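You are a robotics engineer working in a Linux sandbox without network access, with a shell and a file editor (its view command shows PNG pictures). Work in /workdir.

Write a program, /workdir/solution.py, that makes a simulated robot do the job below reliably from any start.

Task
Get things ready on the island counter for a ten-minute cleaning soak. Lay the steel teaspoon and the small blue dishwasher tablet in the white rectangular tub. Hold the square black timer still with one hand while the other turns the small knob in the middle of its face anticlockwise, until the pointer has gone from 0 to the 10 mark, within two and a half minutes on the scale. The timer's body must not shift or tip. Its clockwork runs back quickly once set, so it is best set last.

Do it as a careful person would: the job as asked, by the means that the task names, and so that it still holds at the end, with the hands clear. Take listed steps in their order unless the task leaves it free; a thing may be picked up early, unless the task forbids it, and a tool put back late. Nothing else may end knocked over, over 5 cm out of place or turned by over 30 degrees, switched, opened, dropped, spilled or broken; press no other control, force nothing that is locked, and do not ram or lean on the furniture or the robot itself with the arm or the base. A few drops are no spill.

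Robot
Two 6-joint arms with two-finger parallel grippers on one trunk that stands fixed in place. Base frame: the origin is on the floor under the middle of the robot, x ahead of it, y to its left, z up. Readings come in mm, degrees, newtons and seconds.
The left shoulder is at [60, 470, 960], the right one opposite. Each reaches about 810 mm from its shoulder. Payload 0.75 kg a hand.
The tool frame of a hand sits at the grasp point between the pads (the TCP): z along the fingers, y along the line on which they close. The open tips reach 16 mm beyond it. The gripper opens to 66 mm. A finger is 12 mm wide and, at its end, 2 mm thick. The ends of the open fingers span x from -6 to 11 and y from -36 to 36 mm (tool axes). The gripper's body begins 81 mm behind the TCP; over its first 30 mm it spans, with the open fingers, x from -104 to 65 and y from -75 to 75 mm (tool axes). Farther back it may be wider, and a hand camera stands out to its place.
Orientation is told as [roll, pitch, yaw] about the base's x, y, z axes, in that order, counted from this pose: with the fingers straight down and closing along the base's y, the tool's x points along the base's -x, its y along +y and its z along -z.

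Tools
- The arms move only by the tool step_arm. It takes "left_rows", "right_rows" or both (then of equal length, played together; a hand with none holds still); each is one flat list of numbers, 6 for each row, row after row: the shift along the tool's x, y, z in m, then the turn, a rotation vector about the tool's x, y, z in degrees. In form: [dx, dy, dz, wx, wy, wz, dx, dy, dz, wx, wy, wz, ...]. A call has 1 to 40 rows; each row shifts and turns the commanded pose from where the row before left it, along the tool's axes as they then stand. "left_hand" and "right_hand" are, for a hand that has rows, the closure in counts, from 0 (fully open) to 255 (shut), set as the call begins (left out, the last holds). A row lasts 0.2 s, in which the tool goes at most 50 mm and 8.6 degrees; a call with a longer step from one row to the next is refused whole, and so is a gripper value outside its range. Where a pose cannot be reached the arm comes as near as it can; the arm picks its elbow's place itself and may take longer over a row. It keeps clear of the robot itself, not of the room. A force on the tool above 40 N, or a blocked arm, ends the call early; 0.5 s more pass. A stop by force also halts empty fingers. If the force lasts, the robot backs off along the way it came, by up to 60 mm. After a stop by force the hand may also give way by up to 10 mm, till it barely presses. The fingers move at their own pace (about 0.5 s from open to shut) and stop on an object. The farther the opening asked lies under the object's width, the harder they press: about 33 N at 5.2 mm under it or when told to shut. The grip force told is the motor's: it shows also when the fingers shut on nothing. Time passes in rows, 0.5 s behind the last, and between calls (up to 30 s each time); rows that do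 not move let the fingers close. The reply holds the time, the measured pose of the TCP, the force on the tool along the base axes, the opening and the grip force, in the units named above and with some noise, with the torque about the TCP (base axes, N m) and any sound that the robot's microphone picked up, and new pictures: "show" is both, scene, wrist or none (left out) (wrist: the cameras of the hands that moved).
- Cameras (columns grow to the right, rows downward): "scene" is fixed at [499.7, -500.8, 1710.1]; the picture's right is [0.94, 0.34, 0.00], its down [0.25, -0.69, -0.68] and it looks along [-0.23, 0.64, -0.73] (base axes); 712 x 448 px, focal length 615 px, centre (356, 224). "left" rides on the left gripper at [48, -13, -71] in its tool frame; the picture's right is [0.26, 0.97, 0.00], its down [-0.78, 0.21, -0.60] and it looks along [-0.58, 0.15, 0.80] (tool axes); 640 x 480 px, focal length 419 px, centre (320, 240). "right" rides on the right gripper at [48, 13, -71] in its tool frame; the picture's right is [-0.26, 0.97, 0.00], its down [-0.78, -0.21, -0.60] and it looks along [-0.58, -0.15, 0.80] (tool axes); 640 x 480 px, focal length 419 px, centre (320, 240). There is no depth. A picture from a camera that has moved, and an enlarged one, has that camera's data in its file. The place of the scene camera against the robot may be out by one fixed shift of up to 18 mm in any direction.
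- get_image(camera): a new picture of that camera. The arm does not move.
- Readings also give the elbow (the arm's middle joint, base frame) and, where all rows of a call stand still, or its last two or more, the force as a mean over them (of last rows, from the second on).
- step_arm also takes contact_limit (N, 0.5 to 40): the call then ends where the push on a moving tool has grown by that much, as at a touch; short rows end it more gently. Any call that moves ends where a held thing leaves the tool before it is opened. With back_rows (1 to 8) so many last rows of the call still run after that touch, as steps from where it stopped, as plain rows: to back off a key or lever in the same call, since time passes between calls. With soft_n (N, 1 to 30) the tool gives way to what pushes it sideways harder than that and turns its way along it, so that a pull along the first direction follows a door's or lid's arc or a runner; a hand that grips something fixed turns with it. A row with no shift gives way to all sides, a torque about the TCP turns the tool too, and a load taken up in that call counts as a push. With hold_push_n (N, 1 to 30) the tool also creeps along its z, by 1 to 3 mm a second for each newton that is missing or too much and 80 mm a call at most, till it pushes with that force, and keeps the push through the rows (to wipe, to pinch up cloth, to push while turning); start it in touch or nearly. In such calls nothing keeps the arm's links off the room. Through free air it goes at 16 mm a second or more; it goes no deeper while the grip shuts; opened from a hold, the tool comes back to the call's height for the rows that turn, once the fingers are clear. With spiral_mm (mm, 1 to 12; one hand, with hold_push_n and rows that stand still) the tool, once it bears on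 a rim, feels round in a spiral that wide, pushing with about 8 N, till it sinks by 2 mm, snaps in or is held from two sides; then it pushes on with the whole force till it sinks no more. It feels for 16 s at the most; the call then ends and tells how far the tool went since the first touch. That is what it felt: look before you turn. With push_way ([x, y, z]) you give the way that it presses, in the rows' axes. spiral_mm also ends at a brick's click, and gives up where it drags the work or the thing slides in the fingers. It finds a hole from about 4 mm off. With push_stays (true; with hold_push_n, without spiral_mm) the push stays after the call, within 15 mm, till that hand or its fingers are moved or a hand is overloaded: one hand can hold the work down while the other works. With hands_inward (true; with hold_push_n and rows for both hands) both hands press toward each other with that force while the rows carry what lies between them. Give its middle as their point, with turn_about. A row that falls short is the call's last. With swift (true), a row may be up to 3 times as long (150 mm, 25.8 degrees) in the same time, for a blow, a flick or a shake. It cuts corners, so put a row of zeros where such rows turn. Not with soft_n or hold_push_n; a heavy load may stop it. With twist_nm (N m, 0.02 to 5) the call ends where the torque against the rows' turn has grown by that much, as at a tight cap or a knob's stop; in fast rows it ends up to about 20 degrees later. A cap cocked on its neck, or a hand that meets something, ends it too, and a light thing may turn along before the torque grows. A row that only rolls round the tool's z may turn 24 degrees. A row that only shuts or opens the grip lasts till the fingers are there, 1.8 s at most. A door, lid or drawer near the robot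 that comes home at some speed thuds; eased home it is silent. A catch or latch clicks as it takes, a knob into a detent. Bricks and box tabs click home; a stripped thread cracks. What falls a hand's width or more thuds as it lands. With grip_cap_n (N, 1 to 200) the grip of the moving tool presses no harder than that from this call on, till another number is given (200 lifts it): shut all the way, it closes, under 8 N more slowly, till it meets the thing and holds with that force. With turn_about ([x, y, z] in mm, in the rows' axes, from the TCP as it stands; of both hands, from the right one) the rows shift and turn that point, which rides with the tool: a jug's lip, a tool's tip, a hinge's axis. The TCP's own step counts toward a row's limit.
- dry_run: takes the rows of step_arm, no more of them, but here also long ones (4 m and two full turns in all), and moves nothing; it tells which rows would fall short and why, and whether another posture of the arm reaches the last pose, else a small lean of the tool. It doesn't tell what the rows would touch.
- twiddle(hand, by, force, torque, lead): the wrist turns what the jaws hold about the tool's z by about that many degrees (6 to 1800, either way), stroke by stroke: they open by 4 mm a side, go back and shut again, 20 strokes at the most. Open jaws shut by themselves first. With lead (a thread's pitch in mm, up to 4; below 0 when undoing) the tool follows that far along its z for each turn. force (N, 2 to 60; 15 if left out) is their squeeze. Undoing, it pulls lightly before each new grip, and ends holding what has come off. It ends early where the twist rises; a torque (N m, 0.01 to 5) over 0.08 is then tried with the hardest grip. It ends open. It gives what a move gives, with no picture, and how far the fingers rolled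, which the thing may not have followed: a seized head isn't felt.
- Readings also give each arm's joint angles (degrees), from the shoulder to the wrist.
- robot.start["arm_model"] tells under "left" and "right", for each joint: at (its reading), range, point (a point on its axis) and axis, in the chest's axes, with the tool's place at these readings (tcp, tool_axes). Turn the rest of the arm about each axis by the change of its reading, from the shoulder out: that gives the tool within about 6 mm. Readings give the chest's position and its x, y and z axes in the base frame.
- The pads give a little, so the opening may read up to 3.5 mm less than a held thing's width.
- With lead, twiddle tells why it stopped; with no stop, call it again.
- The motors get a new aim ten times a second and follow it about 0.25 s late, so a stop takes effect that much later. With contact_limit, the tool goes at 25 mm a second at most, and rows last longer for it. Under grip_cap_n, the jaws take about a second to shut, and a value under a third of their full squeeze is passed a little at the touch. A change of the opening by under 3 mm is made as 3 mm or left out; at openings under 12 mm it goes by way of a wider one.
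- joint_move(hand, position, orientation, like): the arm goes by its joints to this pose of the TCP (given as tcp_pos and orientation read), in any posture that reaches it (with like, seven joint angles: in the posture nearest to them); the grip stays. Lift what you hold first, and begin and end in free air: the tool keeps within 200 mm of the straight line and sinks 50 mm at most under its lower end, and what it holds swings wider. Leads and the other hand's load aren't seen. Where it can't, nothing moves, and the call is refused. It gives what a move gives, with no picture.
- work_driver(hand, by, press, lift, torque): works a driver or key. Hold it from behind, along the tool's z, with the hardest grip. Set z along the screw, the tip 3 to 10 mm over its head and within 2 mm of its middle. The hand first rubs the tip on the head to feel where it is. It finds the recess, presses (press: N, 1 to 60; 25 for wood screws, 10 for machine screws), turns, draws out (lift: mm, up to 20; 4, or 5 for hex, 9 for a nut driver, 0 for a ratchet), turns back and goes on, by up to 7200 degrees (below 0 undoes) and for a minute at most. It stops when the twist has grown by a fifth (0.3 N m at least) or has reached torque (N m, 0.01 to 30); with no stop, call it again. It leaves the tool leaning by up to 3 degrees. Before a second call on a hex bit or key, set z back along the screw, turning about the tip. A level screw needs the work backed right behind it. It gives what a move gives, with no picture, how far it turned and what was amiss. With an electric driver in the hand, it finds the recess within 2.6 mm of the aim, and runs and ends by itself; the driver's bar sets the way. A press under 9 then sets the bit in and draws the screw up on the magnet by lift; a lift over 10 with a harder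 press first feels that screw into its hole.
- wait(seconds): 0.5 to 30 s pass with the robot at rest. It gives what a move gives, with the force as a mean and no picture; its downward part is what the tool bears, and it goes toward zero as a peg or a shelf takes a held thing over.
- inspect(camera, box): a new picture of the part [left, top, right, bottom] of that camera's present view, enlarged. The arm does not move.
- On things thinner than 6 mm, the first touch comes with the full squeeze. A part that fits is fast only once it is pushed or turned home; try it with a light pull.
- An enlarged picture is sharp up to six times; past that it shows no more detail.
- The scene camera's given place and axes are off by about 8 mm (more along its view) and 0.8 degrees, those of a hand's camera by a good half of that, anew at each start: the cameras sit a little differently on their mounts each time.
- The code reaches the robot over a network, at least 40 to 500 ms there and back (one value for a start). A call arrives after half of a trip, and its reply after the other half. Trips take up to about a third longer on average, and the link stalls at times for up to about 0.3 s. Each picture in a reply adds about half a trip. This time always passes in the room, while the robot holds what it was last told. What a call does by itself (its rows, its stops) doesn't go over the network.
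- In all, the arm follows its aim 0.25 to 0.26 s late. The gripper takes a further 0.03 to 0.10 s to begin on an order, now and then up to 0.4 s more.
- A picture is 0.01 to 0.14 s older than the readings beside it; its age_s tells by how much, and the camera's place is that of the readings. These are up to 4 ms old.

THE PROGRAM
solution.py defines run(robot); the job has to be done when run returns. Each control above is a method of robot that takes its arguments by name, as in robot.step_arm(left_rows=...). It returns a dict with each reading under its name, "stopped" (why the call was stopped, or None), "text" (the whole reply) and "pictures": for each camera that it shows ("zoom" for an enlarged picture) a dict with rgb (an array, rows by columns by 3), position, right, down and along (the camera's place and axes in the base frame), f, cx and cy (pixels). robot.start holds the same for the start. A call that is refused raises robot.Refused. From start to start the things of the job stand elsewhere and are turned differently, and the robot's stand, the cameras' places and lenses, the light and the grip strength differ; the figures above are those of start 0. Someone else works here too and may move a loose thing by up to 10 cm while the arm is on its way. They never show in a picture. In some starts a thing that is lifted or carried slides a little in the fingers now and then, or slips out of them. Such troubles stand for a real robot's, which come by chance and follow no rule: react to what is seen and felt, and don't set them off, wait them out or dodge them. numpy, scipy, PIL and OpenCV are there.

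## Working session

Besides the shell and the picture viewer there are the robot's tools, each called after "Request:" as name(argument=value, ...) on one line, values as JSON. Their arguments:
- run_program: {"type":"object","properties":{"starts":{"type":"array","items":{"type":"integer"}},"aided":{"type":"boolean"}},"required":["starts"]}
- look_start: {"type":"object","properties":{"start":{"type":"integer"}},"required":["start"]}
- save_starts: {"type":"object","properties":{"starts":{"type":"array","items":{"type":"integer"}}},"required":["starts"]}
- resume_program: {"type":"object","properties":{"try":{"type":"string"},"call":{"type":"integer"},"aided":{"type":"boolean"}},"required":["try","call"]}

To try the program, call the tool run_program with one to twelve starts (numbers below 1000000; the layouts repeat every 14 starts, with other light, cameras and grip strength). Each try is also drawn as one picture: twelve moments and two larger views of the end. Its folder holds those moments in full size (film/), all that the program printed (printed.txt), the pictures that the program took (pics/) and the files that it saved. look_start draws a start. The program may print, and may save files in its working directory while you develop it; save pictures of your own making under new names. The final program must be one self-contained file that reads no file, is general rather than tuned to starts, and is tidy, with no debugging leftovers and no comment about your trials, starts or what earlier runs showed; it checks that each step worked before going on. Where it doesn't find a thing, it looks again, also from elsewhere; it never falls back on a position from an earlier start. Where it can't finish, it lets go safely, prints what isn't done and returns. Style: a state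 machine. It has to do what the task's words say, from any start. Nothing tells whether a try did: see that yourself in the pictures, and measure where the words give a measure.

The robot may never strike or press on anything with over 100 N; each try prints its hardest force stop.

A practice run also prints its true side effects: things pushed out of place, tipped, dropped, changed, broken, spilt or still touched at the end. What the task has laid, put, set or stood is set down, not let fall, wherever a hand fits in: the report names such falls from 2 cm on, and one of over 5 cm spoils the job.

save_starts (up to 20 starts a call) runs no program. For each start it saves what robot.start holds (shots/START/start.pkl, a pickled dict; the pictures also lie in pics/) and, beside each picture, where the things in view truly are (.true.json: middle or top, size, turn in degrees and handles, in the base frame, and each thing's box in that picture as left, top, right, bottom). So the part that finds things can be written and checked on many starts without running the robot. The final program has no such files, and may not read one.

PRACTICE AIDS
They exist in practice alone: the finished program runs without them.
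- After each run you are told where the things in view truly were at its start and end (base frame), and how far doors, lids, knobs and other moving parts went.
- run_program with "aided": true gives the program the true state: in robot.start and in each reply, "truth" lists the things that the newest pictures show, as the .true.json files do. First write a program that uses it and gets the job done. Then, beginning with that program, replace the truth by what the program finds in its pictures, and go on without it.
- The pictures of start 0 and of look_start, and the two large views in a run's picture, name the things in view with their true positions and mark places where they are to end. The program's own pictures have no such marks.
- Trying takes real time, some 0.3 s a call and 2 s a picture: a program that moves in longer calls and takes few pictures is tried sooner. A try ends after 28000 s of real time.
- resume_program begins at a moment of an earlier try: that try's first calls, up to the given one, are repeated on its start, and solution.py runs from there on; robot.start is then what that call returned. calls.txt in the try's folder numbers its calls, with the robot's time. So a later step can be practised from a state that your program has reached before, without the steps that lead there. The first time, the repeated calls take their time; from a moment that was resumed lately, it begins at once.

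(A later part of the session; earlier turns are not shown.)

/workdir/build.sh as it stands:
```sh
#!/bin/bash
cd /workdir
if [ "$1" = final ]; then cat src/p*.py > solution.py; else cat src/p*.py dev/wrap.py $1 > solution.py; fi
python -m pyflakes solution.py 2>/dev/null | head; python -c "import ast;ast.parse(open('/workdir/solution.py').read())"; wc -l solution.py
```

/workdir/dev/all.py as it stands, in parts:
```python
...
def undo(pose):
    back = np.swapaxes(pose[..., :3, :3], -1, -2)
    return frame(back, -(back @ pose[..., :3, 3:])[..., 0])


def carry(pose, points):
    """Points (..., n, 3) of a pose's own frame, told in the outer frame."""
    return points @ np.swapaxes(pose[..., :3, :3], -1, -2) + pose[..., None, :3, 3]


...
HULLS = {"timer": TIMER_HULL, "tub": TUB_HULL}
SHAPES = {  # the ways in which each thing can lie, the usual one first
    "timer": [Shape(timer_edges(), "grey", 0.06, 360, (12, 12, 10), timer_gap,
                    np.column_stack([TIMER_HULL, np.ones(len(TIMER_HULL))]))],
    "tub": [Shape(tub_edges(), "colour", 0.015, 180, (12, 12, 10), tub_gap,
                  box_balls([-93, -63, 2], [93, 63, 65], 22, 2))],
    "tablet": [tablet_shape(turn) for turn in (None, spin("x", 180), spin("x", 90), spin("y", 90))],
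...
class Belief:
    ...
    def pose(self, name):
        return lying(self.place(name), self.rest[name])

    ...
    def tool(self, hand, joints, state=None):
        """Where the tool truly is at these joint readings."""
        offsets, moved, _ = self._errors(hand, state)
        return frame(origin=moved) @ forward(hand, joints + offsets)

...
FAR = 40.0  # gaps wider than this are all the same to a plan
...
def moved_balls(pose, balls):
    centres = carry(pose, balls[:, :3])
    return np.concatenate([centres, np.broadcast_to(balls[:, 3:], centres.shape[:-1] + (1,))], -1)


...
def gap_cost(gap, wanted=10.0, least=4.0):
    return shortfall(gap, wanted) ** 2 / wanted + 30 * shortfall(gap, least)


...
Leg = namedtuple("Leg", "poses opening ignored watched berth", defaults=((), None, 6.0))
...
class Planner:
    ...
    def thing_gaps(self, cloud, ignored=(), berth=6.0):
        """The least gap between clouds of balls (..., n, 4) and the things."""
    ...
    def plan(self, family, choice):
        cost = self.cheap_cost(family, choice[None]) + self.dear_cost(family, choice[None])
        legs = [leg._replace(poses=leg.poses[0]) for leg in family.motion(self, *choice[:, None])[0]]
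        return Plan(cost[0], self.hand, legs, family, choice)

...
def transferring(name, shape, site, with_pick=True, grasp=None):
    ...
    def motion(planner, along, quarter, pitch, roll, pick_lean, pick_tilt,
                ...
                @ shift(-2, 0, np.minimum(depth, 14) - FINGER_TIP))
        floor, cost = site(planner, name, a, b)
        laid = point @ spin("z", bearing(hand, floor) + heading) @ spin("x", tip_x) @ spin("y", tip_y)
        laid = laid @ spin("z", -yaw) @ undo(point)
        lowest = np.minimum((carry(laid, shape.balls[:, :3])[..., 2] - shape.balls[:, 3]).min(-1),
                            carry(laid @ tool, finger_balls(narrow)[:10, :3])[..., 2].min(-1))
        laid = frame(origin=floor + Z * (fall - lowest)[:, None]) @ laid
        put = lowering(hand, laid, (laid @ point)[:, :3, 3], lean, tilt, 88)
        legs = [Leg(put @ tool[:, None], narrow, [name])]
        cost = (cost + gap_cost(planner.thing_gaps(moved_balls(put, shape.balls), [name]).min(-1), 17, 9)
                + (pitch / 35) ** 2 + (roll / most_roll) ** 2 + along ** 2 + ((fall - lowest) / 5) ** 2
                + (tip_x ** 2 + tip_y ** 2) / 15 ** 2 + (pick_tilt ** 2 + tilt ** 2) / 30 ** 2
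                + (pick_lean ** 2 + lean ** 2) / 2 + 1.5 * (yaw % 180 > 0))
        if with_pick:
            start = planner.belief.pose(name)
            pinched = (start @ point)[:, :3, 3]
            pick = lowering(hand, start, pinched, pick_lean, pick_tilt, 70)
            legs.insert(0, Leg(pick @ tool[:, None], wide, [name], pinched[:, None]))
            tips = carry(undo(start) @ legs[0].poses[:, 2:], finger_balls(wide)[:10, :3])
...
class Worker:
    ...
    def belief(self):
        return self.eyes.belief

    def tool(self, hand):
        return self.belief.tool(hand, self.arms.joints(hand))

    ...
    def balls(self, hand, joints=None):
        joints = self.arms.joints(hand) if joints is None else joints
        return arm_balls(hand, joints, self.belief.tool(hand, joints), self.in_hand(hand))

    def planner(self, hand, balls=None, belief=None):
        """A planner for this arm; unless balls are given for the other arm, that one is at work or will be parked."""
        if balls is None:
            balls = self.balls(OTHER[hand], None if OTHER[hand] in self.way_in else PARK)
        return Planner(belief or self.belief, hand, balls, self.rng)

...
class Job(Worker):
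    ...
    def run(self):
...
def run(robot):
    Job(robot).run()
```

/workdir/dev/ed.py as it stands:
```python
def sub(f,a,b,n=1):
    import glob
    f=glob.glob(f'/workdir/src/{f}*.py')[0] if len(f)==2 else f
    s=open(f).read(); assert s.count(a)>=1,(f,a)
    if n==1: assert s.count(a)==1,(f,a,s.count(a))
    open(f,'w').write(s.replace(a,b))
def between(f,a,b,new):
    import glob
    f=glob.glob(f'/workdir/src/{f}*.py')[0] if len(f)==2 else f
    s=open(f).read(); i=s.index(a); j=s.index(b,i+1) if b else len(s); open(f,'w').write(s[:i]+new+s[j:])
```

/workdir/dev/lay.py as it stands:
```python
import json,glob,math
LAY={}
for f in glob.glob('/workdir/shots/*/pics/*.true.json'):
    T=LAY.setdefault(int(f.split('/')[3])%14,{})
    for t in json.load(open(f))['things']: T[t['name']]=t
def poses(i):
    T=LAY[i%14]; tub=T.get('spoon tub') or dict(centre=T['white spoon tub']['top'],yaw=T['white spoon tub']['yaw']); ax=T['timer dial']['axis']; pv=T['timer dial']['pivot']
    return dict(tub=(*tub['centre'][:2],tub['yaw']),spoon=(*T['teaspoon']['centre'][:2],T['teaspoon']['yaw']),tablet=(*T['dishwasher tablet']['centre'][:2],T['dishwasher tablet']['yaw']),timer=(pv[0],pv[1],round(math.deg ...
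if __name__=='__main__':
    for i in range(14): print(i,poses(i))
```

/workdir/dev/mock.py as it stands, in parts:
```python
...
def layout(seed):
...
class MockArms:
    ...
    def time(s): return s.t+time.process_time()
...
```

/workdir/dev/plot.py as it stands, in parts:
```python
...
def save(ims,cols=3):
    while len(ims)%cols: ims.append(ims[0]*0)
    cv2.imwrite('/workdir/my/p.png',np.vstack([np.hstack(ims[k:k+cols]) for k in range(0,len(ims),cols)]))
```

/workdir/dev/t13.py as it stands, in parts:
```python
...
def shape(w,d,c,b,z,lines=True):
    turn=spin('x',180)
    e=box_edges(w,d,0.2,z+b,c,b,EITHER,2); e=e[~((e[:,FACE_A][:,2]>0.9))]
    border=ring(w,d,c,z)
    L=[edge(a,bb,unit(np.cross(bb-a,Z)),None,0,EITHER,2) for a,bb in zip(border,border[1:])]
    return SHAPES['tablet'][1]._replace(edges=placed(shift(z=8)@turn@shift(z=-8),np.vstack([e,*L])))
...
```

View /tmp/v.png

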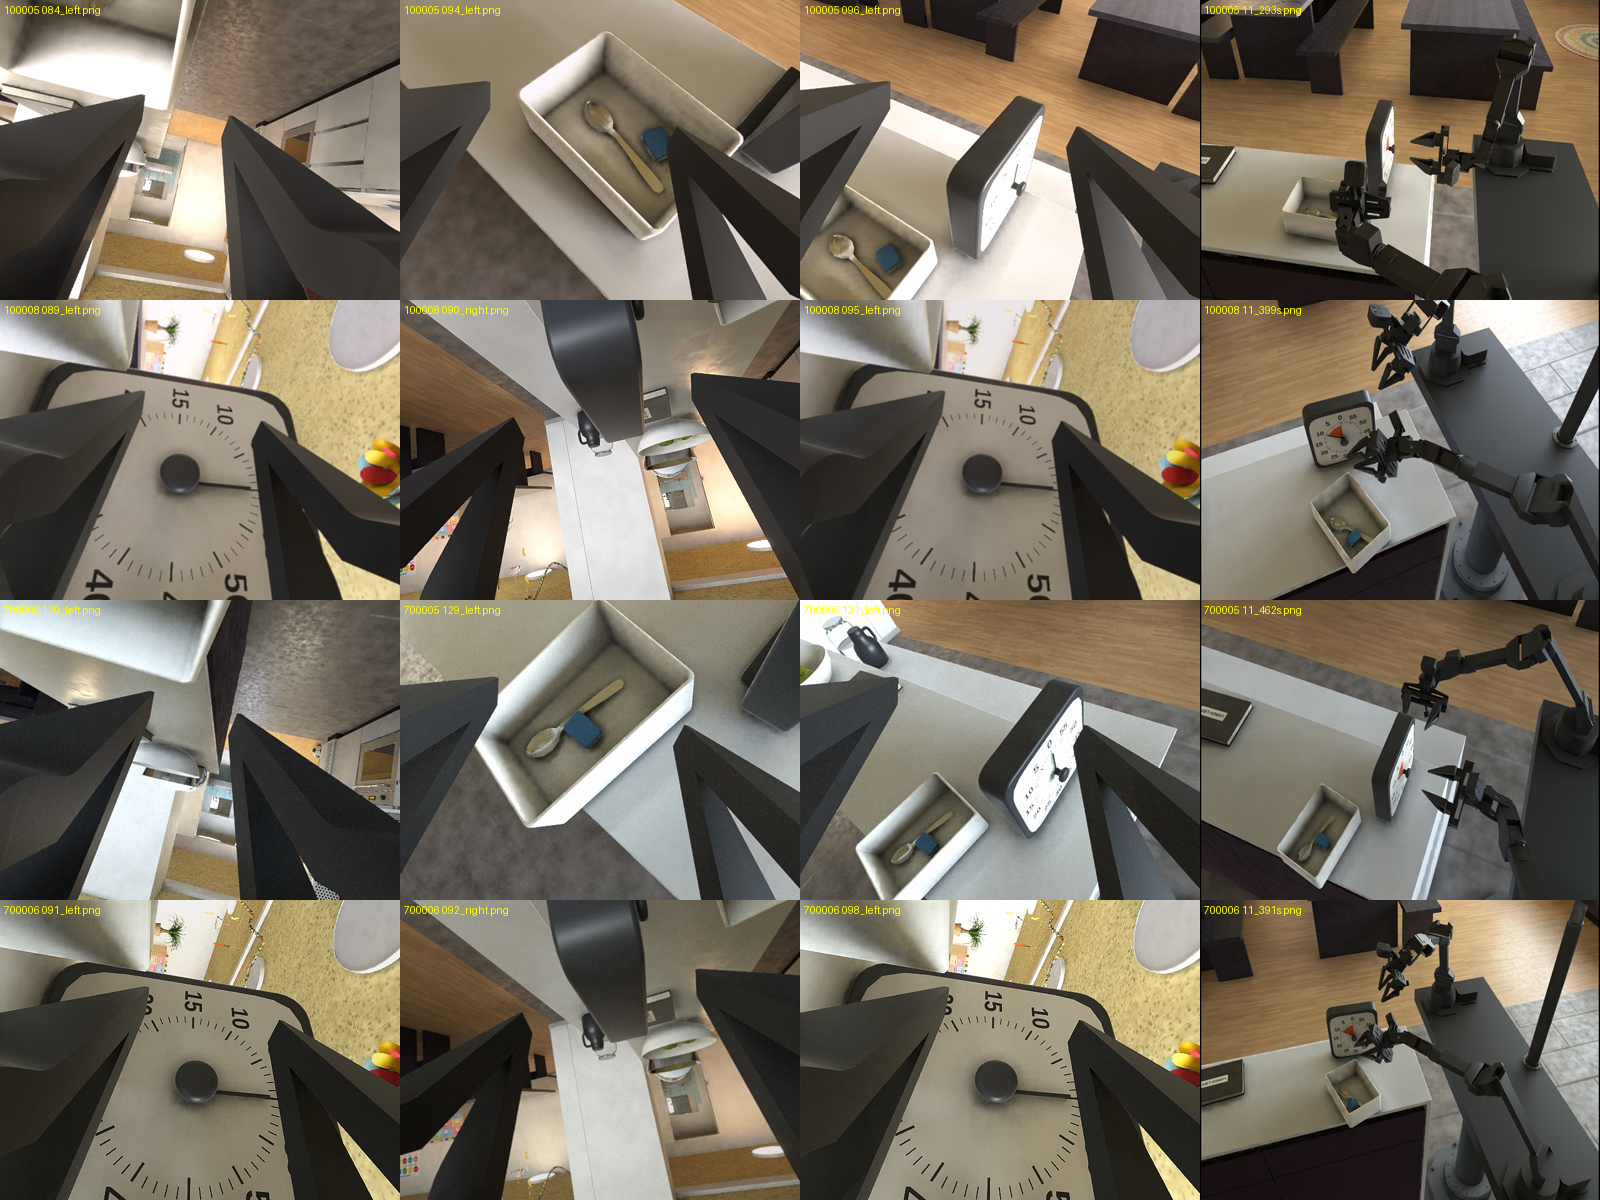

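```bash
cd /workdir && for s in 100008 700006 700005; do ls runs/026_start$s/pics | grep png | sed 's/.png//' | tail -n +12 | tr '\n' ' '; echo; done; for f in $(ls runs/0{17,18,19,20,21,22,24}_*/trace.txt); do n=$(echo $f | sed 's/.*start\([0-9]*\).*/\1/'); l=$((n%14)); if [ $l = 5 -o $l = 6 ]; then echo "$f L$l"; grep -E " lay |found (tablet|spoon)" $f | cut -c1-190; fi; done
```

```text
034_left 044_left 051_left 054_left 060_left 068_left 070_left 073_left 082_left 084_left 089_left 090_right 095_left 105_left 113_left 123_left 129_left 133_left 
034_left 044_left 051_left 054_left 060_left 067_left 070_left 073_left 082_left 086_left 091_left 092_right 098_left 107_left 118_left 130_left 137_left 141_left 
033_left 044_left 048_right 055_right 064_right 069_left 075_left 084_left 088_right 094_right 101_right 105_left 111_left 118_left 120_left 129_left 131_left 136_left 137_right 140_left 148_left 151_left 
runs/017_start61/trace.txt L5
 165.0 #42 lay spoon  plan r 15.9 [ -1.    1.2 -49.2  -4.5   0.6 -14.9  -0.    0.6   1.4   4.5  -8.1   0.    0.4   1.1]
     found spoon [484.8 182.5  56.7] 0.0 0 moved [ 11.9 153.6  15.1]
 210.7 #58 lay spoon  plan l 11.2 [  0.9   0.2  -1.8 -11.2  -0.2  -0.2   0.2  -0.   96.8 -17.9   2.8   5.2   0.1   8. ]
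     found spoon [650.5 192.   73.9] 4.0 0 moved [166.    8.8  17.2]
 281.0 #72 lay tablet  plan r 30.9 [ -0.1   0.2  36.   -5.    0.   -3.9  -0.1   0.5 152.5 -25.    8.4   0.    0.3   0.6]
     found tablet [482.  153.6  29.8] 0.0 0 moved [ -31.4  214.8 -151.2]
 348.5 #91 lay tablet  plan l 16.1 [  0.1   0.1  -8.1  -1.4   0.1   3.2   0.1   0.1   8.7  -0.  -19.    8.6   0.3   3.3]
     found tablet [633.  206.1   0. ] 4.0 0 moved [150.7  51.6 -29.8]
runs/018_start48/trace.txt L6
 126.2 #32 lay spoon  plan l 10.8 [ -0.2   3.9  40.6   0.4   0.   21.6   0.2  -0.3 148.6  -4.1  -1.3   7.5   0.   25. ]
     found spoon [599.2  53.  291.4] 4.0 0 moved [222.6 102.9 -38.2]
 224.5 #56 lay tablet  plan l 16.8 [  0.    2.9 -49.9  -5.    1.1 -10.4  -0.8   0.5  22.8 -21.7  25.    1.5   0.    9.3]
     found tablet [527.6  15.3   0. ] 4.0 0 moved [ 176.5  198.1 -134.9]
runs/018_start61/trace.txt L5
 169.2 #43 lay spoon  plan r 15.9 [ -1.    1.7 -44.1  11.3   0.5 -10.4  -0.    0.6 -23.3  22.9  -6.1   0.    0.4   1.1]
     found spoon [488.4 179.9  26.4] 0.0 0 moved [ 13.8 150.2 -15.3]
 214.8 #58 lay spoon  plan l 12.1 [  0.2   0.9  -2.2  -6.3  -0.1   1.9   0.1  -0.3  97.2 -23.8   3.5   5.6   0.3   3.8]
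     found spoon [653.9 188.7  71. ] 4.0 0 moved [165.4   8.2  44. ]
 296.6 #75 lay tablet  plan r 18.3 [ -0.2   0.1 -45.1   2.4   0.9 -15.   -0.    0.5 -15.   18.6 -12.9   0.    0.4   0. ]
     found tablet [490.9 179.6  42.6] 0.0 0 moved [-23.8 239.9  41.5]
 352.9 #92 lay tablet  plan l 15.6 [ -0.1   0.2  -7.4  -2.1   0.    3.2   0.1   0.1   7.5  -2.6 -20.9   7.9   0.3   4.4]
     found tablet [634.8 188.8   0. ] 4.0 0 moved [143.6   8.4 -42.9]
runs/018_start62/trace.txt L6
 129.8 #32 lay spoon  plan l 11.2 [ -0.3   3.4  40.5  -1.    0.1  23.5   0.2  -0.3 147.7  -2.9  -1.1   7.7   0.   25. ]
     found spoon [599.3  54.  289.8] 4.0 0 moved [222.2 105.2 -40. ]
 225.4 #59 lay tablet  plan l 16.5 [  0.1   2.5 -49.4  -5.    0.9 -10.9  -0.8   0.5  24.3 -24.4  25.    0.7   0.    9.8]
     found tablet [528.5  28.1   0. ] 4.0 0 moved [ 177.3  209.9 -134.9]
runs/020_start75/trace.txt L5
 162.5 #44 lay spoon  plan r 14.3 [ -1.    0.3 -49.1  -5.    0.6 -15.   -0.    0.6   1.8   4.   -7.6   0.    0.4   1.1]
     found spoon [481.2 181.8  57. ] 0.0 0 moved [  9.  152.7  15.4]
     found spoon [480.1 181.9  57.1] 0.0 0 moved [-0.5  0.2  0.1]
 273.9 #76 lay spoon  plan l 11.5 [  0.5   3.8   1.6   8.2  -0.1   0.5   0.1  -0.2 -83.5  21.1  -3.6   5.2   0.2   5. ]
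     found spoon [653.1 193.6  65.3] 4.0 0 moved [173.5  11.7   8.1]
     found tablet [503.8 -52.6  23.7] 0.0 0 moved [-8.7  8.4 22.8]
 411.2 #102 lay tablet  plan r 16.2 [ -0.1   0.3 -45.7   2.3   0.6 -13.8  -0.1   0.5 -12.7  16.5 -12.    0.    0.5   0.1]
     found tablet [482.  169.3  44.4] 0.0 0 moved [-22.1 222.   20.7]
     found spoon [652.8 193.   65.1] 4.0 0 moved [-67.5  39.1  -0.2]
 546.1 #129 lay tablet  plan l 17.8 [  0.    3.4 -24.6  -0.8   0.    0.1   0.1   0.4   0.9  -6.3   1.8  11.9   0.2   4.9]
     found tablet [628.2 203.1   0. ] 4.0 0 moved [145.8  33.1 -44.6]
runs/020_start76/trace.txt L6
 131.0 #32 lay spoon  plan l 11.1 [ -0.4   3.1  42.2  -1.    0.2  22.7   0.2  -0.4 147.6  -2.7  -3.1   5.3   0.   25. ]
     found spoon [601.4  50.8 290.6] 4.0 0 moved [223.8 100.4 -39.1]
     found tablet [427.7 -39.  497.9] 0.0 3 moved [ 76.2 143.5 363. ]
 233.0 #60 lay tablet  plan l 11.1 [ -0.1   2.5 -30.3  -2.    0.6  -2.7  -0.3   0.4  23.1 -22.2  -1.6   6.    0.4   2.9]
     found tablet [580.5   8.4   0. ] 4.0 0 moved [ 152.9   47.6 -498.4]
runs/024_start89/trace.txt L5
 150.6 #42 lay spoon  plan r 14.4 [ -1.    0.7 -43.6  12.    0.7 -12.2  -0.    0.6 -24.2  23.4  -5.6   0.    0.4   1. ]
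     found spoon [481.2 198.6 358.8] 0.0 0 moved [  8.1 168.7 317.1]
 194.2 #56 lay spoon  plan l 10.7 [  0.6   4.    0.9  10.9  -0.    1.5   0.1  -0.2 -82.9  19.4  -2.5   6.5   0.4   2. ]
     found spoon [657.5 192.3  73.3] 4.0 0 moved [ 178.2   -7.6 -284.5]
 261.4 #70 lay tablet  plan r 16.9 [ -0.3   0.  -38.6   5.    1.  -15.   -0.1   0.5 -10.3   5.8 -18.9   0.    0.4   0. ]
     found tablet [490.1 166.3  45.9] 0.0 0 moved [-23.5 227.8  45.1]
 308.1 #84 lay tablet  plan l 14.4 [  0.    3.  -14.7  -1.6   0.3  -2.9   0.1   0.4  10.1   1.5  -9.5   9.2   0.3   5.9]
     found tablet [626.7 200.1   0. ] 4.0 0 moved [136.6  33.5 -46.3]
```

```bash
cd /workdir && python - <<'E'
from PIL import Image, ImageDraw
s=Image.new('RGB',(1680,945))
R={100008:('054_left','060_left','068_left','070_left'),700006:('054_left','060_left','067_left','070_left'),700005:('105_left','111_left','118_left','129_left')}
for r,(n,fs) in enumerate(R.items()):
    for k,f in enumerate(fs):
        i=Image.open(f'runs/026_start{n}/pics/{f}.png').convert('RGB').resize((420,315)); ImageDraw.Draw(i).text((4,4),f'{n} {f}',fill=(255,0,0)); s.paste(i,(420*k,315*r))
s.save('/tmp/v.png')
E
cat dev/mock.py; cat dev/lib.py | head -70
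```

```text
from lib import *
from multiprocessing import Pool
import io,traceback
cv2.setNumThreads(1)
def layout(seed):
    rng=np.random.default_rng(seed)
    if seed<14:
        d=pickle.load(open(f'/tmp/belief_{140+seed}.pkl','rb')); return truth(seed),d['counter']
    while True:
        x0,yl=rng.uniform(287,420),rng.uniform(100,360); yr=yl-365
        counter=np.array([[1,0,x0+560],[0,1,yl],[-1,0,-x0],[0,-1,-yr]],float)
        t=dict(timer=[x0+rng.uniform(70,240),yr+rng.uniform(20,105),rng.uniform(-180,180)],tub=[x0+rng.uniform(165,330),yl-rng.uniform(50,155),rng.uniform(-180,180)],
               spoon=[x0+rng.uniform(25,100),rng.uniform(yr+40,yl-40),rng.uniform(-180,180)],tablet=[x0+rng.uniform(15,150),rng.uniform(yr+20,yl-20),rng.uniform(-180,180)])
        t={k:np.array(v) for k,v in t.items()}
        if t['timer'][0]>620 or length(t['tub'][:2]-SHOULDER['left'][:2])>735 or t['tub'][0]>725: continue
        if abs(t['timer'][2])<(35 if t['timer'][0]<430 else 35+(t['timer'][0]-430)*.5): continue
        if any(SHAPES[a][0].gap(carry(undo(lying(t[a]))@lying(t[b]),SHAPES[b][0].balls[:,:3])).min()<(30 if 'timer' in (a,b) else 22) for a,b in itertools.permutations(t,2)): continue
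        if any(box_gap((undo(lying(t['tub']))@[*t[n][:2],950,1])[:2],TUB[:2]/2)<0 for n in ('spoon','tablet')): continue
        front=(lying(t['timer'])@[100,0,0,1])
        if box_gap((undo(lying(t['tub']))@front)[:2],TUB[:2]/2)<10: continue
        return t,counter
class Robot:
    Refused=KeyError
class MockArms:
    def __init__(s,job): s.job=job; s.q={h:PARK.copy() for h in SIDE}; s.open={h:66. for h in SIDE}; s.t=0
    def joints(s,h): return s.q[h].copy()
    def opening(s,h): return s.open[h]
    def time(s): return s.t+time.process_time()
    def wait(s,t): s.t+=t
    def anchor(s,h): pass
    def follow(s,paths,pace=36,free=True,resumes=3,**o):
        for h,w in paths.items():
            s.t+=stride(forward(h,np.vstack([s.q[h],w]))).sum()/pace*.2+1.6; s.q[h]=np.array(w[-1])
            if f'{h}_hand' in o: s.open[h]=66*(1-o[f'{h}_hand']/255)
    def grip(s,h,opening,force=200):
        s.t+=1.3; s.open[h]=opening or {22:6,14:26,20:4,12:45,26:24}[force]; return s.open[h]
class V: pass
class Mock(Job):
    def __init__(s,t,counter):
        r=Robot(); r.start={f'{h}_joint angles':[0,0,0,50,0,90,0] for h in SIDE}; super().__init__(r); s.arms=MockArms(s); s.t,s.c=t,counter; s.trail=[]; s.true={}
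    def unfold(s): return s.choose
    def take_stock(s):
        for n,p in s.t.items(): s.belief.assume(n,p)
        s.belief.counter,s.home=s.c,s.belief.place('tub'); return s.choose
    def view(s,h):
        v=V(); v.hand,v.joints=h,s.arms.joints(h); return v
    def check(s,v,n=None):
        if n in s.true:
            P=s.true.pop(n); pl=[*P[:2,3],np.degrees(np.arctan2(P[1,0],P[0,0]))]; s.belief.assume(n,pl,TUB_WALL*s.belief.within_tub(pl))
        return Fit(None,100,100,0)
    def read_pointer(s,v): return True
    def pick(s):
        s.trail.append(f'pick:{s.target[:3]}:{s.plan.hand[0]}{s.plan.cost:.0f}'+'R'*(s.site is not in_tub)); s.rel=undo(s.plan.legs[0].poses[-1])@s.belief.pose(s.target); return super().pick()
    def lay(s):
        s.true[s.target]=P=s.plan.legs[0].poses[-1]@s.rel
        if P[2,3]-COUNTER>18: s.trail.append(f'fall{P[2,3]-COUNTER:.0f}')
        return super().lay()
    def slide_tub(s): s.trail.append(f'slide{s.plan.cost:.0f}'); return super().slide_tub()
    def make_room(s,*a): s.trail.append('ROOM'); return super().make_room(*a)
    def hold_timer(s): s.trail.append(f'timer:{s.plan.hand[0]}{s.plan.cost:.0f}+{s.hold.cost:.0f}/{s.stroke}'); return super().hold_timer()
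    def search(s): s.trail.append('SEARCH'); n=s.next_doubt(); b=s.belief.place(n); s.check(None,n); return s.found(n,b)
def one(seed):
    t,c=layout(seed); j=Mock(t,c); t0=time.process_time(); buf=io.StringIO()
    with contextlib.redirect_stdout(buf):
        try: j.run()
        except Exception: print(traceback.format_exc()[-400:])
    txt=buf.getvalue().replace('The spoon and the tablet are in the tub, and the timer is set.','OK').replace('\n',' | ')
    return f'{seed} cpu {time.process_time()-t0:.0f} '+' '.join(j.trail)+' '+txt+('' if txt.startswith('OK') else ' '.join(f'{k[:3]} {v.round().astype(int)}' for k,v in t.items()))
if __name__=='__main__':
    a=[int(x) for x in sys.argv[1:]]
    with Pool(2) as p:
        for o in p.imap_unordered(one,range(*a) if len(a)==2 else a): print(o,flush=True)
import glob,pickle,sys,time
def source(parts='p*'): return ''.join(open(f).read() for f in sorted(glob.glob(f'/workdir/src/{parts}.py')))
import os
exec(compile(source(os.environ.get('PARTS','p*')),'all.py','exec'))
open('/workdir/dev/all.py','w').write(source())
np.set_printoptions(precision=1, suppress=True, linewidth=200)
from lay import poses as _poses
def truth(s):
    t=_poses(s); x,y,a=t['timer']; t['timer']=(x-23*np.cos(np.radians(a)),y-23*np.sin(np.radians(a)),a); return {k:np.array(v,float) for k,v in t.items()}
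def load(s): return pickle.load(open(sorted(glob.glob(f'/workdir/runs/*_start{s}/log.pkl'))[-1],'rb'))
def qread(r,h): return np.delete(np.array(r[h+'_joint angles'],float),2)
def survey(s):
    return [View(t[5:],r['pictures'][t[5:]],qread(r,t[5:]),66.) for t,_,r in pickle.load(open(sorted(glob.glob(f'/workdir/runs/*_start{s}/log.pkl'))[0],'rb')) if t.startswith('view_') and r['pictures']]
def draw(im,dbg,k=1):
    px,n,m,f,noise=dbg[:5]
    for p,mm,ff,nn in zip(px,m,f,noise):
        cv2.circle(im,(int(p[0]*k*16),int(p[1]*k*16)),20,(0,255,0) if ff and abs(mm)<1.2*nn else (0,0,255),-1,cv2.LINE_AA,4)
def bgr(v): return np.ascontiguousarray(v.rgb[:,:,::-1].astype(np.uint8))
def sheet(ims,cols=4,w=480,name='p'):
    ims=[cv2.resize(i,(w,w*3//4),interpolation=cv2.INTER_AREA) for i in ims]
    while len(ims)%cols: ims.append(ims[0]*0)
    cv2.imwrite(f'/workdir/my/{name}.png',np.vstack([np.hstack(ims[k:k+cols]) for k in range(0,len(ims),cols)]))
def runlog(tag):
    d=sorted(glob.glob(f'/workdir/runs/{tag}'))[-1] if '_' in str(tag) else sorted(glob.glob(f'/workdir/runs/*_start{tag}'))[-1]
    log,marks=pickle.load(open(d+'/log.pkl','rb')); out=[]
    for k,h,bd,bl in marks:
        r=log[k][2]; v=View(h,r['pictures'][h],qread(r,h),r[h+'_opening']); v.blockers=bl; v.call=k; v.time=r['time_s']
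        b=Belief(); b.__dict__.update(bd); b.shape={n:SHAPES[n][bd.get('shape',{}).get(n,0)] for n in b.rest}; v.before=b; out.append(v)
    return log,out
def overlay(v,b,names=None):
    im=bgr(v); E=Eyes(); E.belief=b
    for n in names or b.rest:
        if n not in b.rest: continue
        P=undo(b.camera(v))@b.pose(n); pts=carry(P,outline(b.shape[n].edges,P)[0]); ok=v.shows(E.mask(v,n,b.rest[n]),pts)
        for p in v.pixels(pts[ok]): cv2.circle(im,(int(p[0]*16),int(p[1]*16)),20,(0,255,0),-1,cv2.LINE_AA,4)
    cv2.putText(im,f'{v.hand[0]} {v.call} {v.time}',(5,25),0,0.8,(0,255,255),2)
    return im
def probes(v,b,n,im=None,reach=2):
    im=bgr(v) if im is None else im; E=Eyes(); E.belief=b
    P=undo(b.camera(v))@b.pose(n); pts,nr,lk=outline(b.shape[n].edges,P); pts=carry(P,pts); ok=v.shows(E.mask(v,n,b.rest[n]),pts)
    if ok.sum()<2: return im
    pts,nr,lk=pts[ok],nr[ok],lk[ok]; px=v.pixels(pts); noise=np.hypot(.7,.3*v.focal/pts[:,2])
    off,found=edge_offsets(v,b.shape[n].contrast,v.signal(b.shape[n].channel),px,nr,lk,reach*np.median(noise)/.7)
    for p,o,f,nn,d in zip(px,off,found,noise,nr):
        c=(0,255,0) if f and abs(o)<np.hypot(.75,2*np.sqrt(nn**2-.49)) else (0,200,255) if f else (0,0,255)
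        cv2.circle(im,(int(p[0]*16),int(p[1]*16)),24,c,-1,cv2.LINE_AA,4)
    return im
def surveyed(tag):
    tag=str(tag); s=int(tag.split('start')[-1]); V=survey(s) if 140<=s<154 else runlog(tag)[1][:8]
    views={h:[v for v in V if v.hand==h] for h in SIDE}; V=[views[hand][k] for k in (3, 2, 1, 0) for hand in SIDE]
    E=Eyes(); d=pickle.load(open(f'/tmp/belief_{tag}.pkl','rb')); d['shape']={n:SHAPES[n][0] for n in d['shape']}; E.belief.__dict__.update(d)
    return E,V
TAGS=[str(k) for k in range(140,154)]+'012_start2 013_start0 013_start1 013_start3 013_start4 013_start5 013_start7'.split()
View.call=View.time=0
```

View /tmp/v.png

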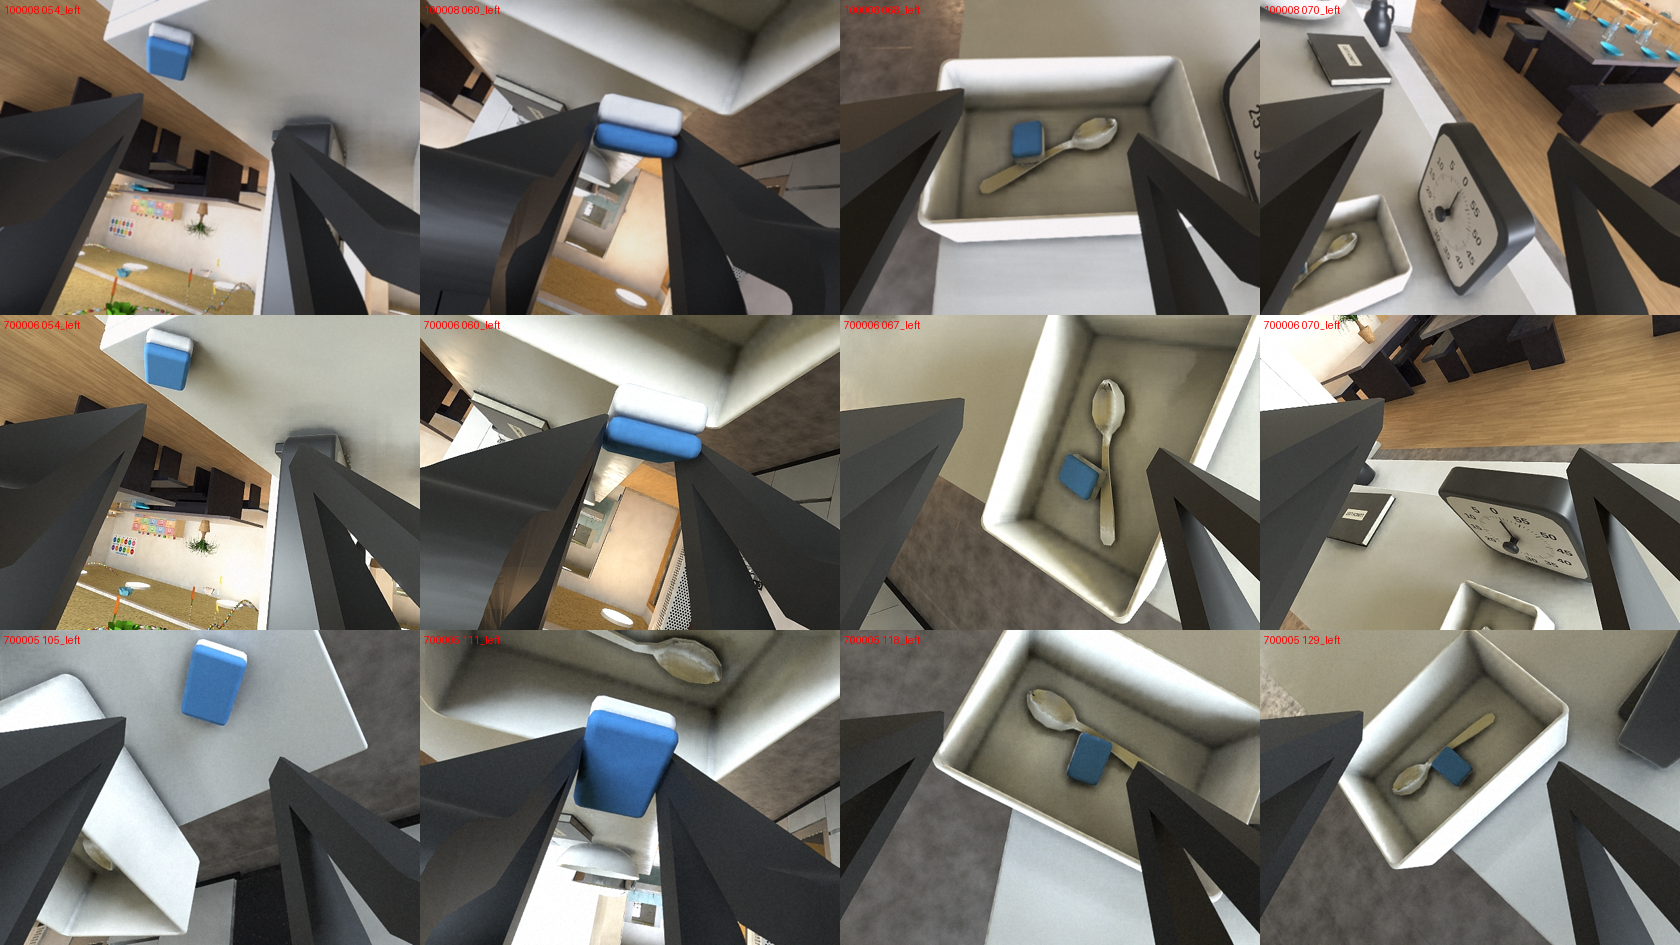

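```bash
cd /workdir/dev && export OMP_NUM_THREADS=1 OPENBLAS_NUM_THREADS=1 && cat > mock2.py <<'E'
from mock import *
class M(Mock):
    def lay(s):
        P=s.plan.legs[0].poses[-1]@s.rel
        if s.site is in_tub:
            b=carry(P,s.lie.balls[:,:3]); low=b[:,2].min()-954; b[:,2]=956
            g=[SHAPES[n][0].gap(carry(undo(s.belief.pose(n)),b)).min() for n in ('spoon','tub') if n in s.belief.shape]
            s.trail.append(f'[gaps {np.round(g).astype(int)} low {low:.0f} tilt {np.degrees(np.arccos(P[2,2])):.0f}]')
        return super().lay()
    def plan_timer(s): s.timer_set=True; return s.finish
def two(a):
    seed,r=a; t,c=layout(seed); j=M(t,c); j.rng=np.random.default_rng(r); t0=time.process_time(); buf=io.StringIO()
    with contextlib.redirect_stdout(buf):
        try: j.run()
        except Exception: print(traceback.format_exc()[-400:])
    txt=buf.getvalue().replace('The spoon and the tablet are in the tub, and the timer is set.','OK').replace('\n',' | ')
    return f'{seed} cpu {time.process_time()-t0:.0f} '+' '.join(j.trail)+' '+txt
if __name__=='__main__':
    a=[int(x) for x in sys.argv[1:]]; a=list(range(*a)) if len(a)==2 else a
    with Pool(2) as p:
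        for o in p.imap(two,[(s,k) for k,s in enumerate(a)]): print(o,flush=True)
E
time python mock2.py 0 1 2 3 4 5 5 5 6 6 6 7 8 9 10 11 12 13 | tee /tmp/m2_before.txt
```

```text
0 cpu 4 pick:spo:l1 [gaps [25] low 1 tilt 2] pick:tab:l2 [gaps [15 15] low -0 tilt 2] OK | 
1 cpu 14 slide3 pick:spo:l13 [gaps [21] low 1 tilt 6] pick:tab:l10 [gaps [10 12] low 4 tilt 14] slide3 OK | 
2 cpu 6 pick:spo:l2 [gaps [22] low 3 tilt 2] pick:tab:l4 [gaps [ 9 11] low 1 tilt 6] OK | 
3 cpu 23 slide6 pick:spo:l2 [gaps [18] low 1 tilt 3] pick:tab:l21 [gaps [0 9] low 6 tilt 21] slide3 OK | 
4 cpu 8 pick:spo:l3 [gaps [18] low 1 tilt 2] pick:tab:l10 [gaps [10 13] low 4 tilt 8] OK | 
5 cpu 54 slide7 pick:spo:l15 [gaps [18] low 2 tilt 17] pick:tab:r28R pick:tab:l15 [gaps [-5 38] low 8 tilt 20] fall18 slide4 OK | 
5 cpu 58 slide7 pick:spo:l15 [gaps [18] low 4 tilt 17] pick:tab:r29R pick:tab:l15 [gaps [-6 37] low 7 tilt 23] slide3 OK | 
5 cpu 52 slide7 pick:spo:l15 [gaps [18] low 2 tilt 18] pick:tab:r30R pick:tab:l15 [gaps [-6 37] low 7 tilt 23] slide4 OK | 
6 cpu 42 pick:spo:l20 [gaps [15] low 4 tilt 23] slide2 pick:tab:l19 [gaps [-5 22] low 8 tilt 20] fall18 slide1 OK | 
6 cpu 28 pick:spo:l24 [gaps [19] low 5 tilt 4] pick:tab:l24 [gaps [ 4 22] low 7 tilt 25] fall20 OK | 
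6 cpu 42 pick:spo:l19 [gaps [15] low 6 tilt 25] slide2 pick:tab:l20 [gaps [-5 17] low 6 tilt 26] fall19 slide2 OK | 
7 cpu 33 pick:spo:l4 [gaps [18] low 1 tilt 11] pick:tab:l19 [gaps [13 19] low 0 tilt 29] OK | 
8 cpu 17 pick:spo:l8 [gaps [17] low 1 tilt 7] pick:tab:l25 [gaps [-6 23] low 7 tilt 30] fall22 OK | 
9 cpu 14 pick:spo:l1 [gaps [18] low 3 tilt 6] pick:tab:l18 [gaps [-4 19] low 8 tilt 20] OK | 
10 cpu 26 pick:spo:l16 [gaps [17] low 8 tilt 13] pick:tab:l23 [gaps [ 4 22] low 5 tilt 25] fall19 OK | 
11 cpu 21 pick:spo:l5 [gaps [16] low 1 tilt 8] pick:tab:l17 [gaps [10 10] low 5 tilt 17] OK | 
12 cpu 7 pick:spo:l3 [gaps [22] low 1 tilt 2] pick:tab:l6 [gaps [12 13] low 3 tilt 3] OK | 
13 cpu 11 pick:spo:l13 [gaps [20] low 1 tilt 14] pick:tab:l7 [gaps [7 9] low 1 tilt 8] OK | 
real	3m57.868s
user	7m30.209s
sys	0m10.395s
```

```bash
cd /workdir/dev && export OMP_NUM_THREADS=1 OPENBLAS_NUM_THREADS=1 && cp -r ../src /tmp/src_v023 && cat > e10.py <<'E'
from ed import *
sub('p5','''        legs = [Leg(put @ tool[:, None], narrow, [name])]
        cost = (cost + gap_cost(planner.thing_gaps(moved_balls(put, shape.balls), [name]).min(-1), 17, 9)
''','''        legs, footprint = [Leg(put @ tool[:, None], narrow, [name])], moved_balls(laid, shape.balls)
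        footprint[..., 2] = floor[:, 2:]
        cost = (cost + gap_cost(planner.thing_gaps(moved_balls(put, shape.balls), [name]).min(-1), 17, 9)
                + gap_cost(planner.thing_gaps(footprint, [name, *HULLS]), 10, -FAR)
''')
E
python e10.py; time python mock2.py 0 1 2 3 4 5 5 5 6 6 6 7 8 9 10 11 12 13 | tee /tmp/m2_after.txt
```

```text
0 cpu 5 pick:spo:l1 [gaps [25] low 1 tilt 2] pick:tab:l3 [gaps [16 25] low 1 tilt 11] OK | 
1 cpu 14 slide3 pick:spo:l13 [gaps [21] low 1 tilt 6] pick:tab:l9 [gaps [16 15] low 4 tilt 15] slide3 OK | 
2 cpu 7 pick:spo:l2 [gaps [22] low 3 tilt 2] pick:tab:l4 [gaps [ 9 10] low 0 tilt 4] OK | 
3 cpu 24 slide6 pick:spo:l2 [gaps [18] low 1 tilt 3] pick:tab:l21 [gaps [10 16] low 2 tilt 28] slide3 OK | 
4 cpu 8 pick:spo:l3 [gaps [18] low 1 tilt 2] pick:tab:l10 [gaps [10 13] low 3 tilt 9] OK | 
5 cpu 63 slide7 pick:spo:l15 [gaps [18] low 2 tilt 17] pick:tab:r28R pick:tab:l15 [gaps [13 25] low 11 tilt 3] slide3 OK | 
5 cpu 56 slide7 pick:spo:l15 [gaps [18] low 4 tilt 17] pick:tab:r29R pick:tab:l14 [gaps [11 22] low 3 tilt 22] slide4 OK | 
5 cpu 60 slide7 pick:spo:l15 [gaps [18] low 2 tilt 18] pick:tab:r30R pick:tab:l15 [gaps [12 26] low 9 tilt 10] slide4 OK | 
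6 cpu 43 pick:spo:l20 [gaps [15] low 4 tilt 23] slide2 pick:tab:l24 [gaps [4 9] low 3 tilt 26] slide1 OK | 
6 cpu 42 pick:spo:l24 [gaps [19] low 5 tilt 4] slide2 pick:tab:l18 [gaps [ 9 17] low 0 tilt 31] OK | 
6 cpu 55 pick:spo:l19 [gaps [15] low 6 tilt 25] slide2 pick:tab:r2R pick:tab:l16 [gaps [11 12] low 14 tilt 1] fall19 slide1 OK | 
7 cpu 37 pick:spo:l4 [gaps [21] low 1 tilt 11] pick:tab:l27 [gaps [ 9 14] low 5 tilt 28] fall20 OK | 
8 cpu 24 pick:spo:l8 [gaps [17] low 1 tilt 7] slide2 pick:tab:l8 [gaps [11 15] low 0 tilt 17] slide2 OK | 
9 cpu 16 pick:spo:l1 [gaps [18] low 3 tilt 6] pick:tab:l18 [gaps [9 9] low 8 tilt 14] OK | 
10 cpu 26 pick:spo:l16 [gaps [17] low 8 tilt 13] pick:tab:l25 [gaps [ 7 18] low 4 tilt 29] fall19 OK | 
11 cpu 21 pick:spo:l5 [gaps [16] low 1 tilt 8] pick:tab:l22 [gaps [4 9] low 7 tilt 19] OK | 
12 cpu 7 pick:spo:l3 [gaps [22] low 1 tilt 2] pick:tab:l5 [gaps [13 13] low 3 tilt 2] OK | 
13 cpu 11 pick:spo:l13 [gaps [20] low 1 tilt 14] pick:tab:l8 [gaps [ 8 10] low 2 tilt 9] OK | 
real	4m25.831s
user	8m28.021s
sys	0m12.056s
```

```bash
cd /workdir && ./build.sh final && md5sum solution.py && diff /tmp/final_023.py solution.py; awk 'length>120' solution.py
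```

```text
2029 solution.py
bfc6c05f1f171857bc592d392e2e099b  solution.py
1156c1156,1157
<         legs = [Leg(put @ tool[:, None], narrow, [name])]
---
>         legs, footprint = [Leg(put @ tool[:, None], narrow, [name])], moved_balls(laid, shape.balls)
>         footprint[..., 2] = floor[:, 2:]
1157a1159
>                 + gap_cost(planner.thing_gaps(footprint, [name, *HULLS]), 10, -FAR)
```

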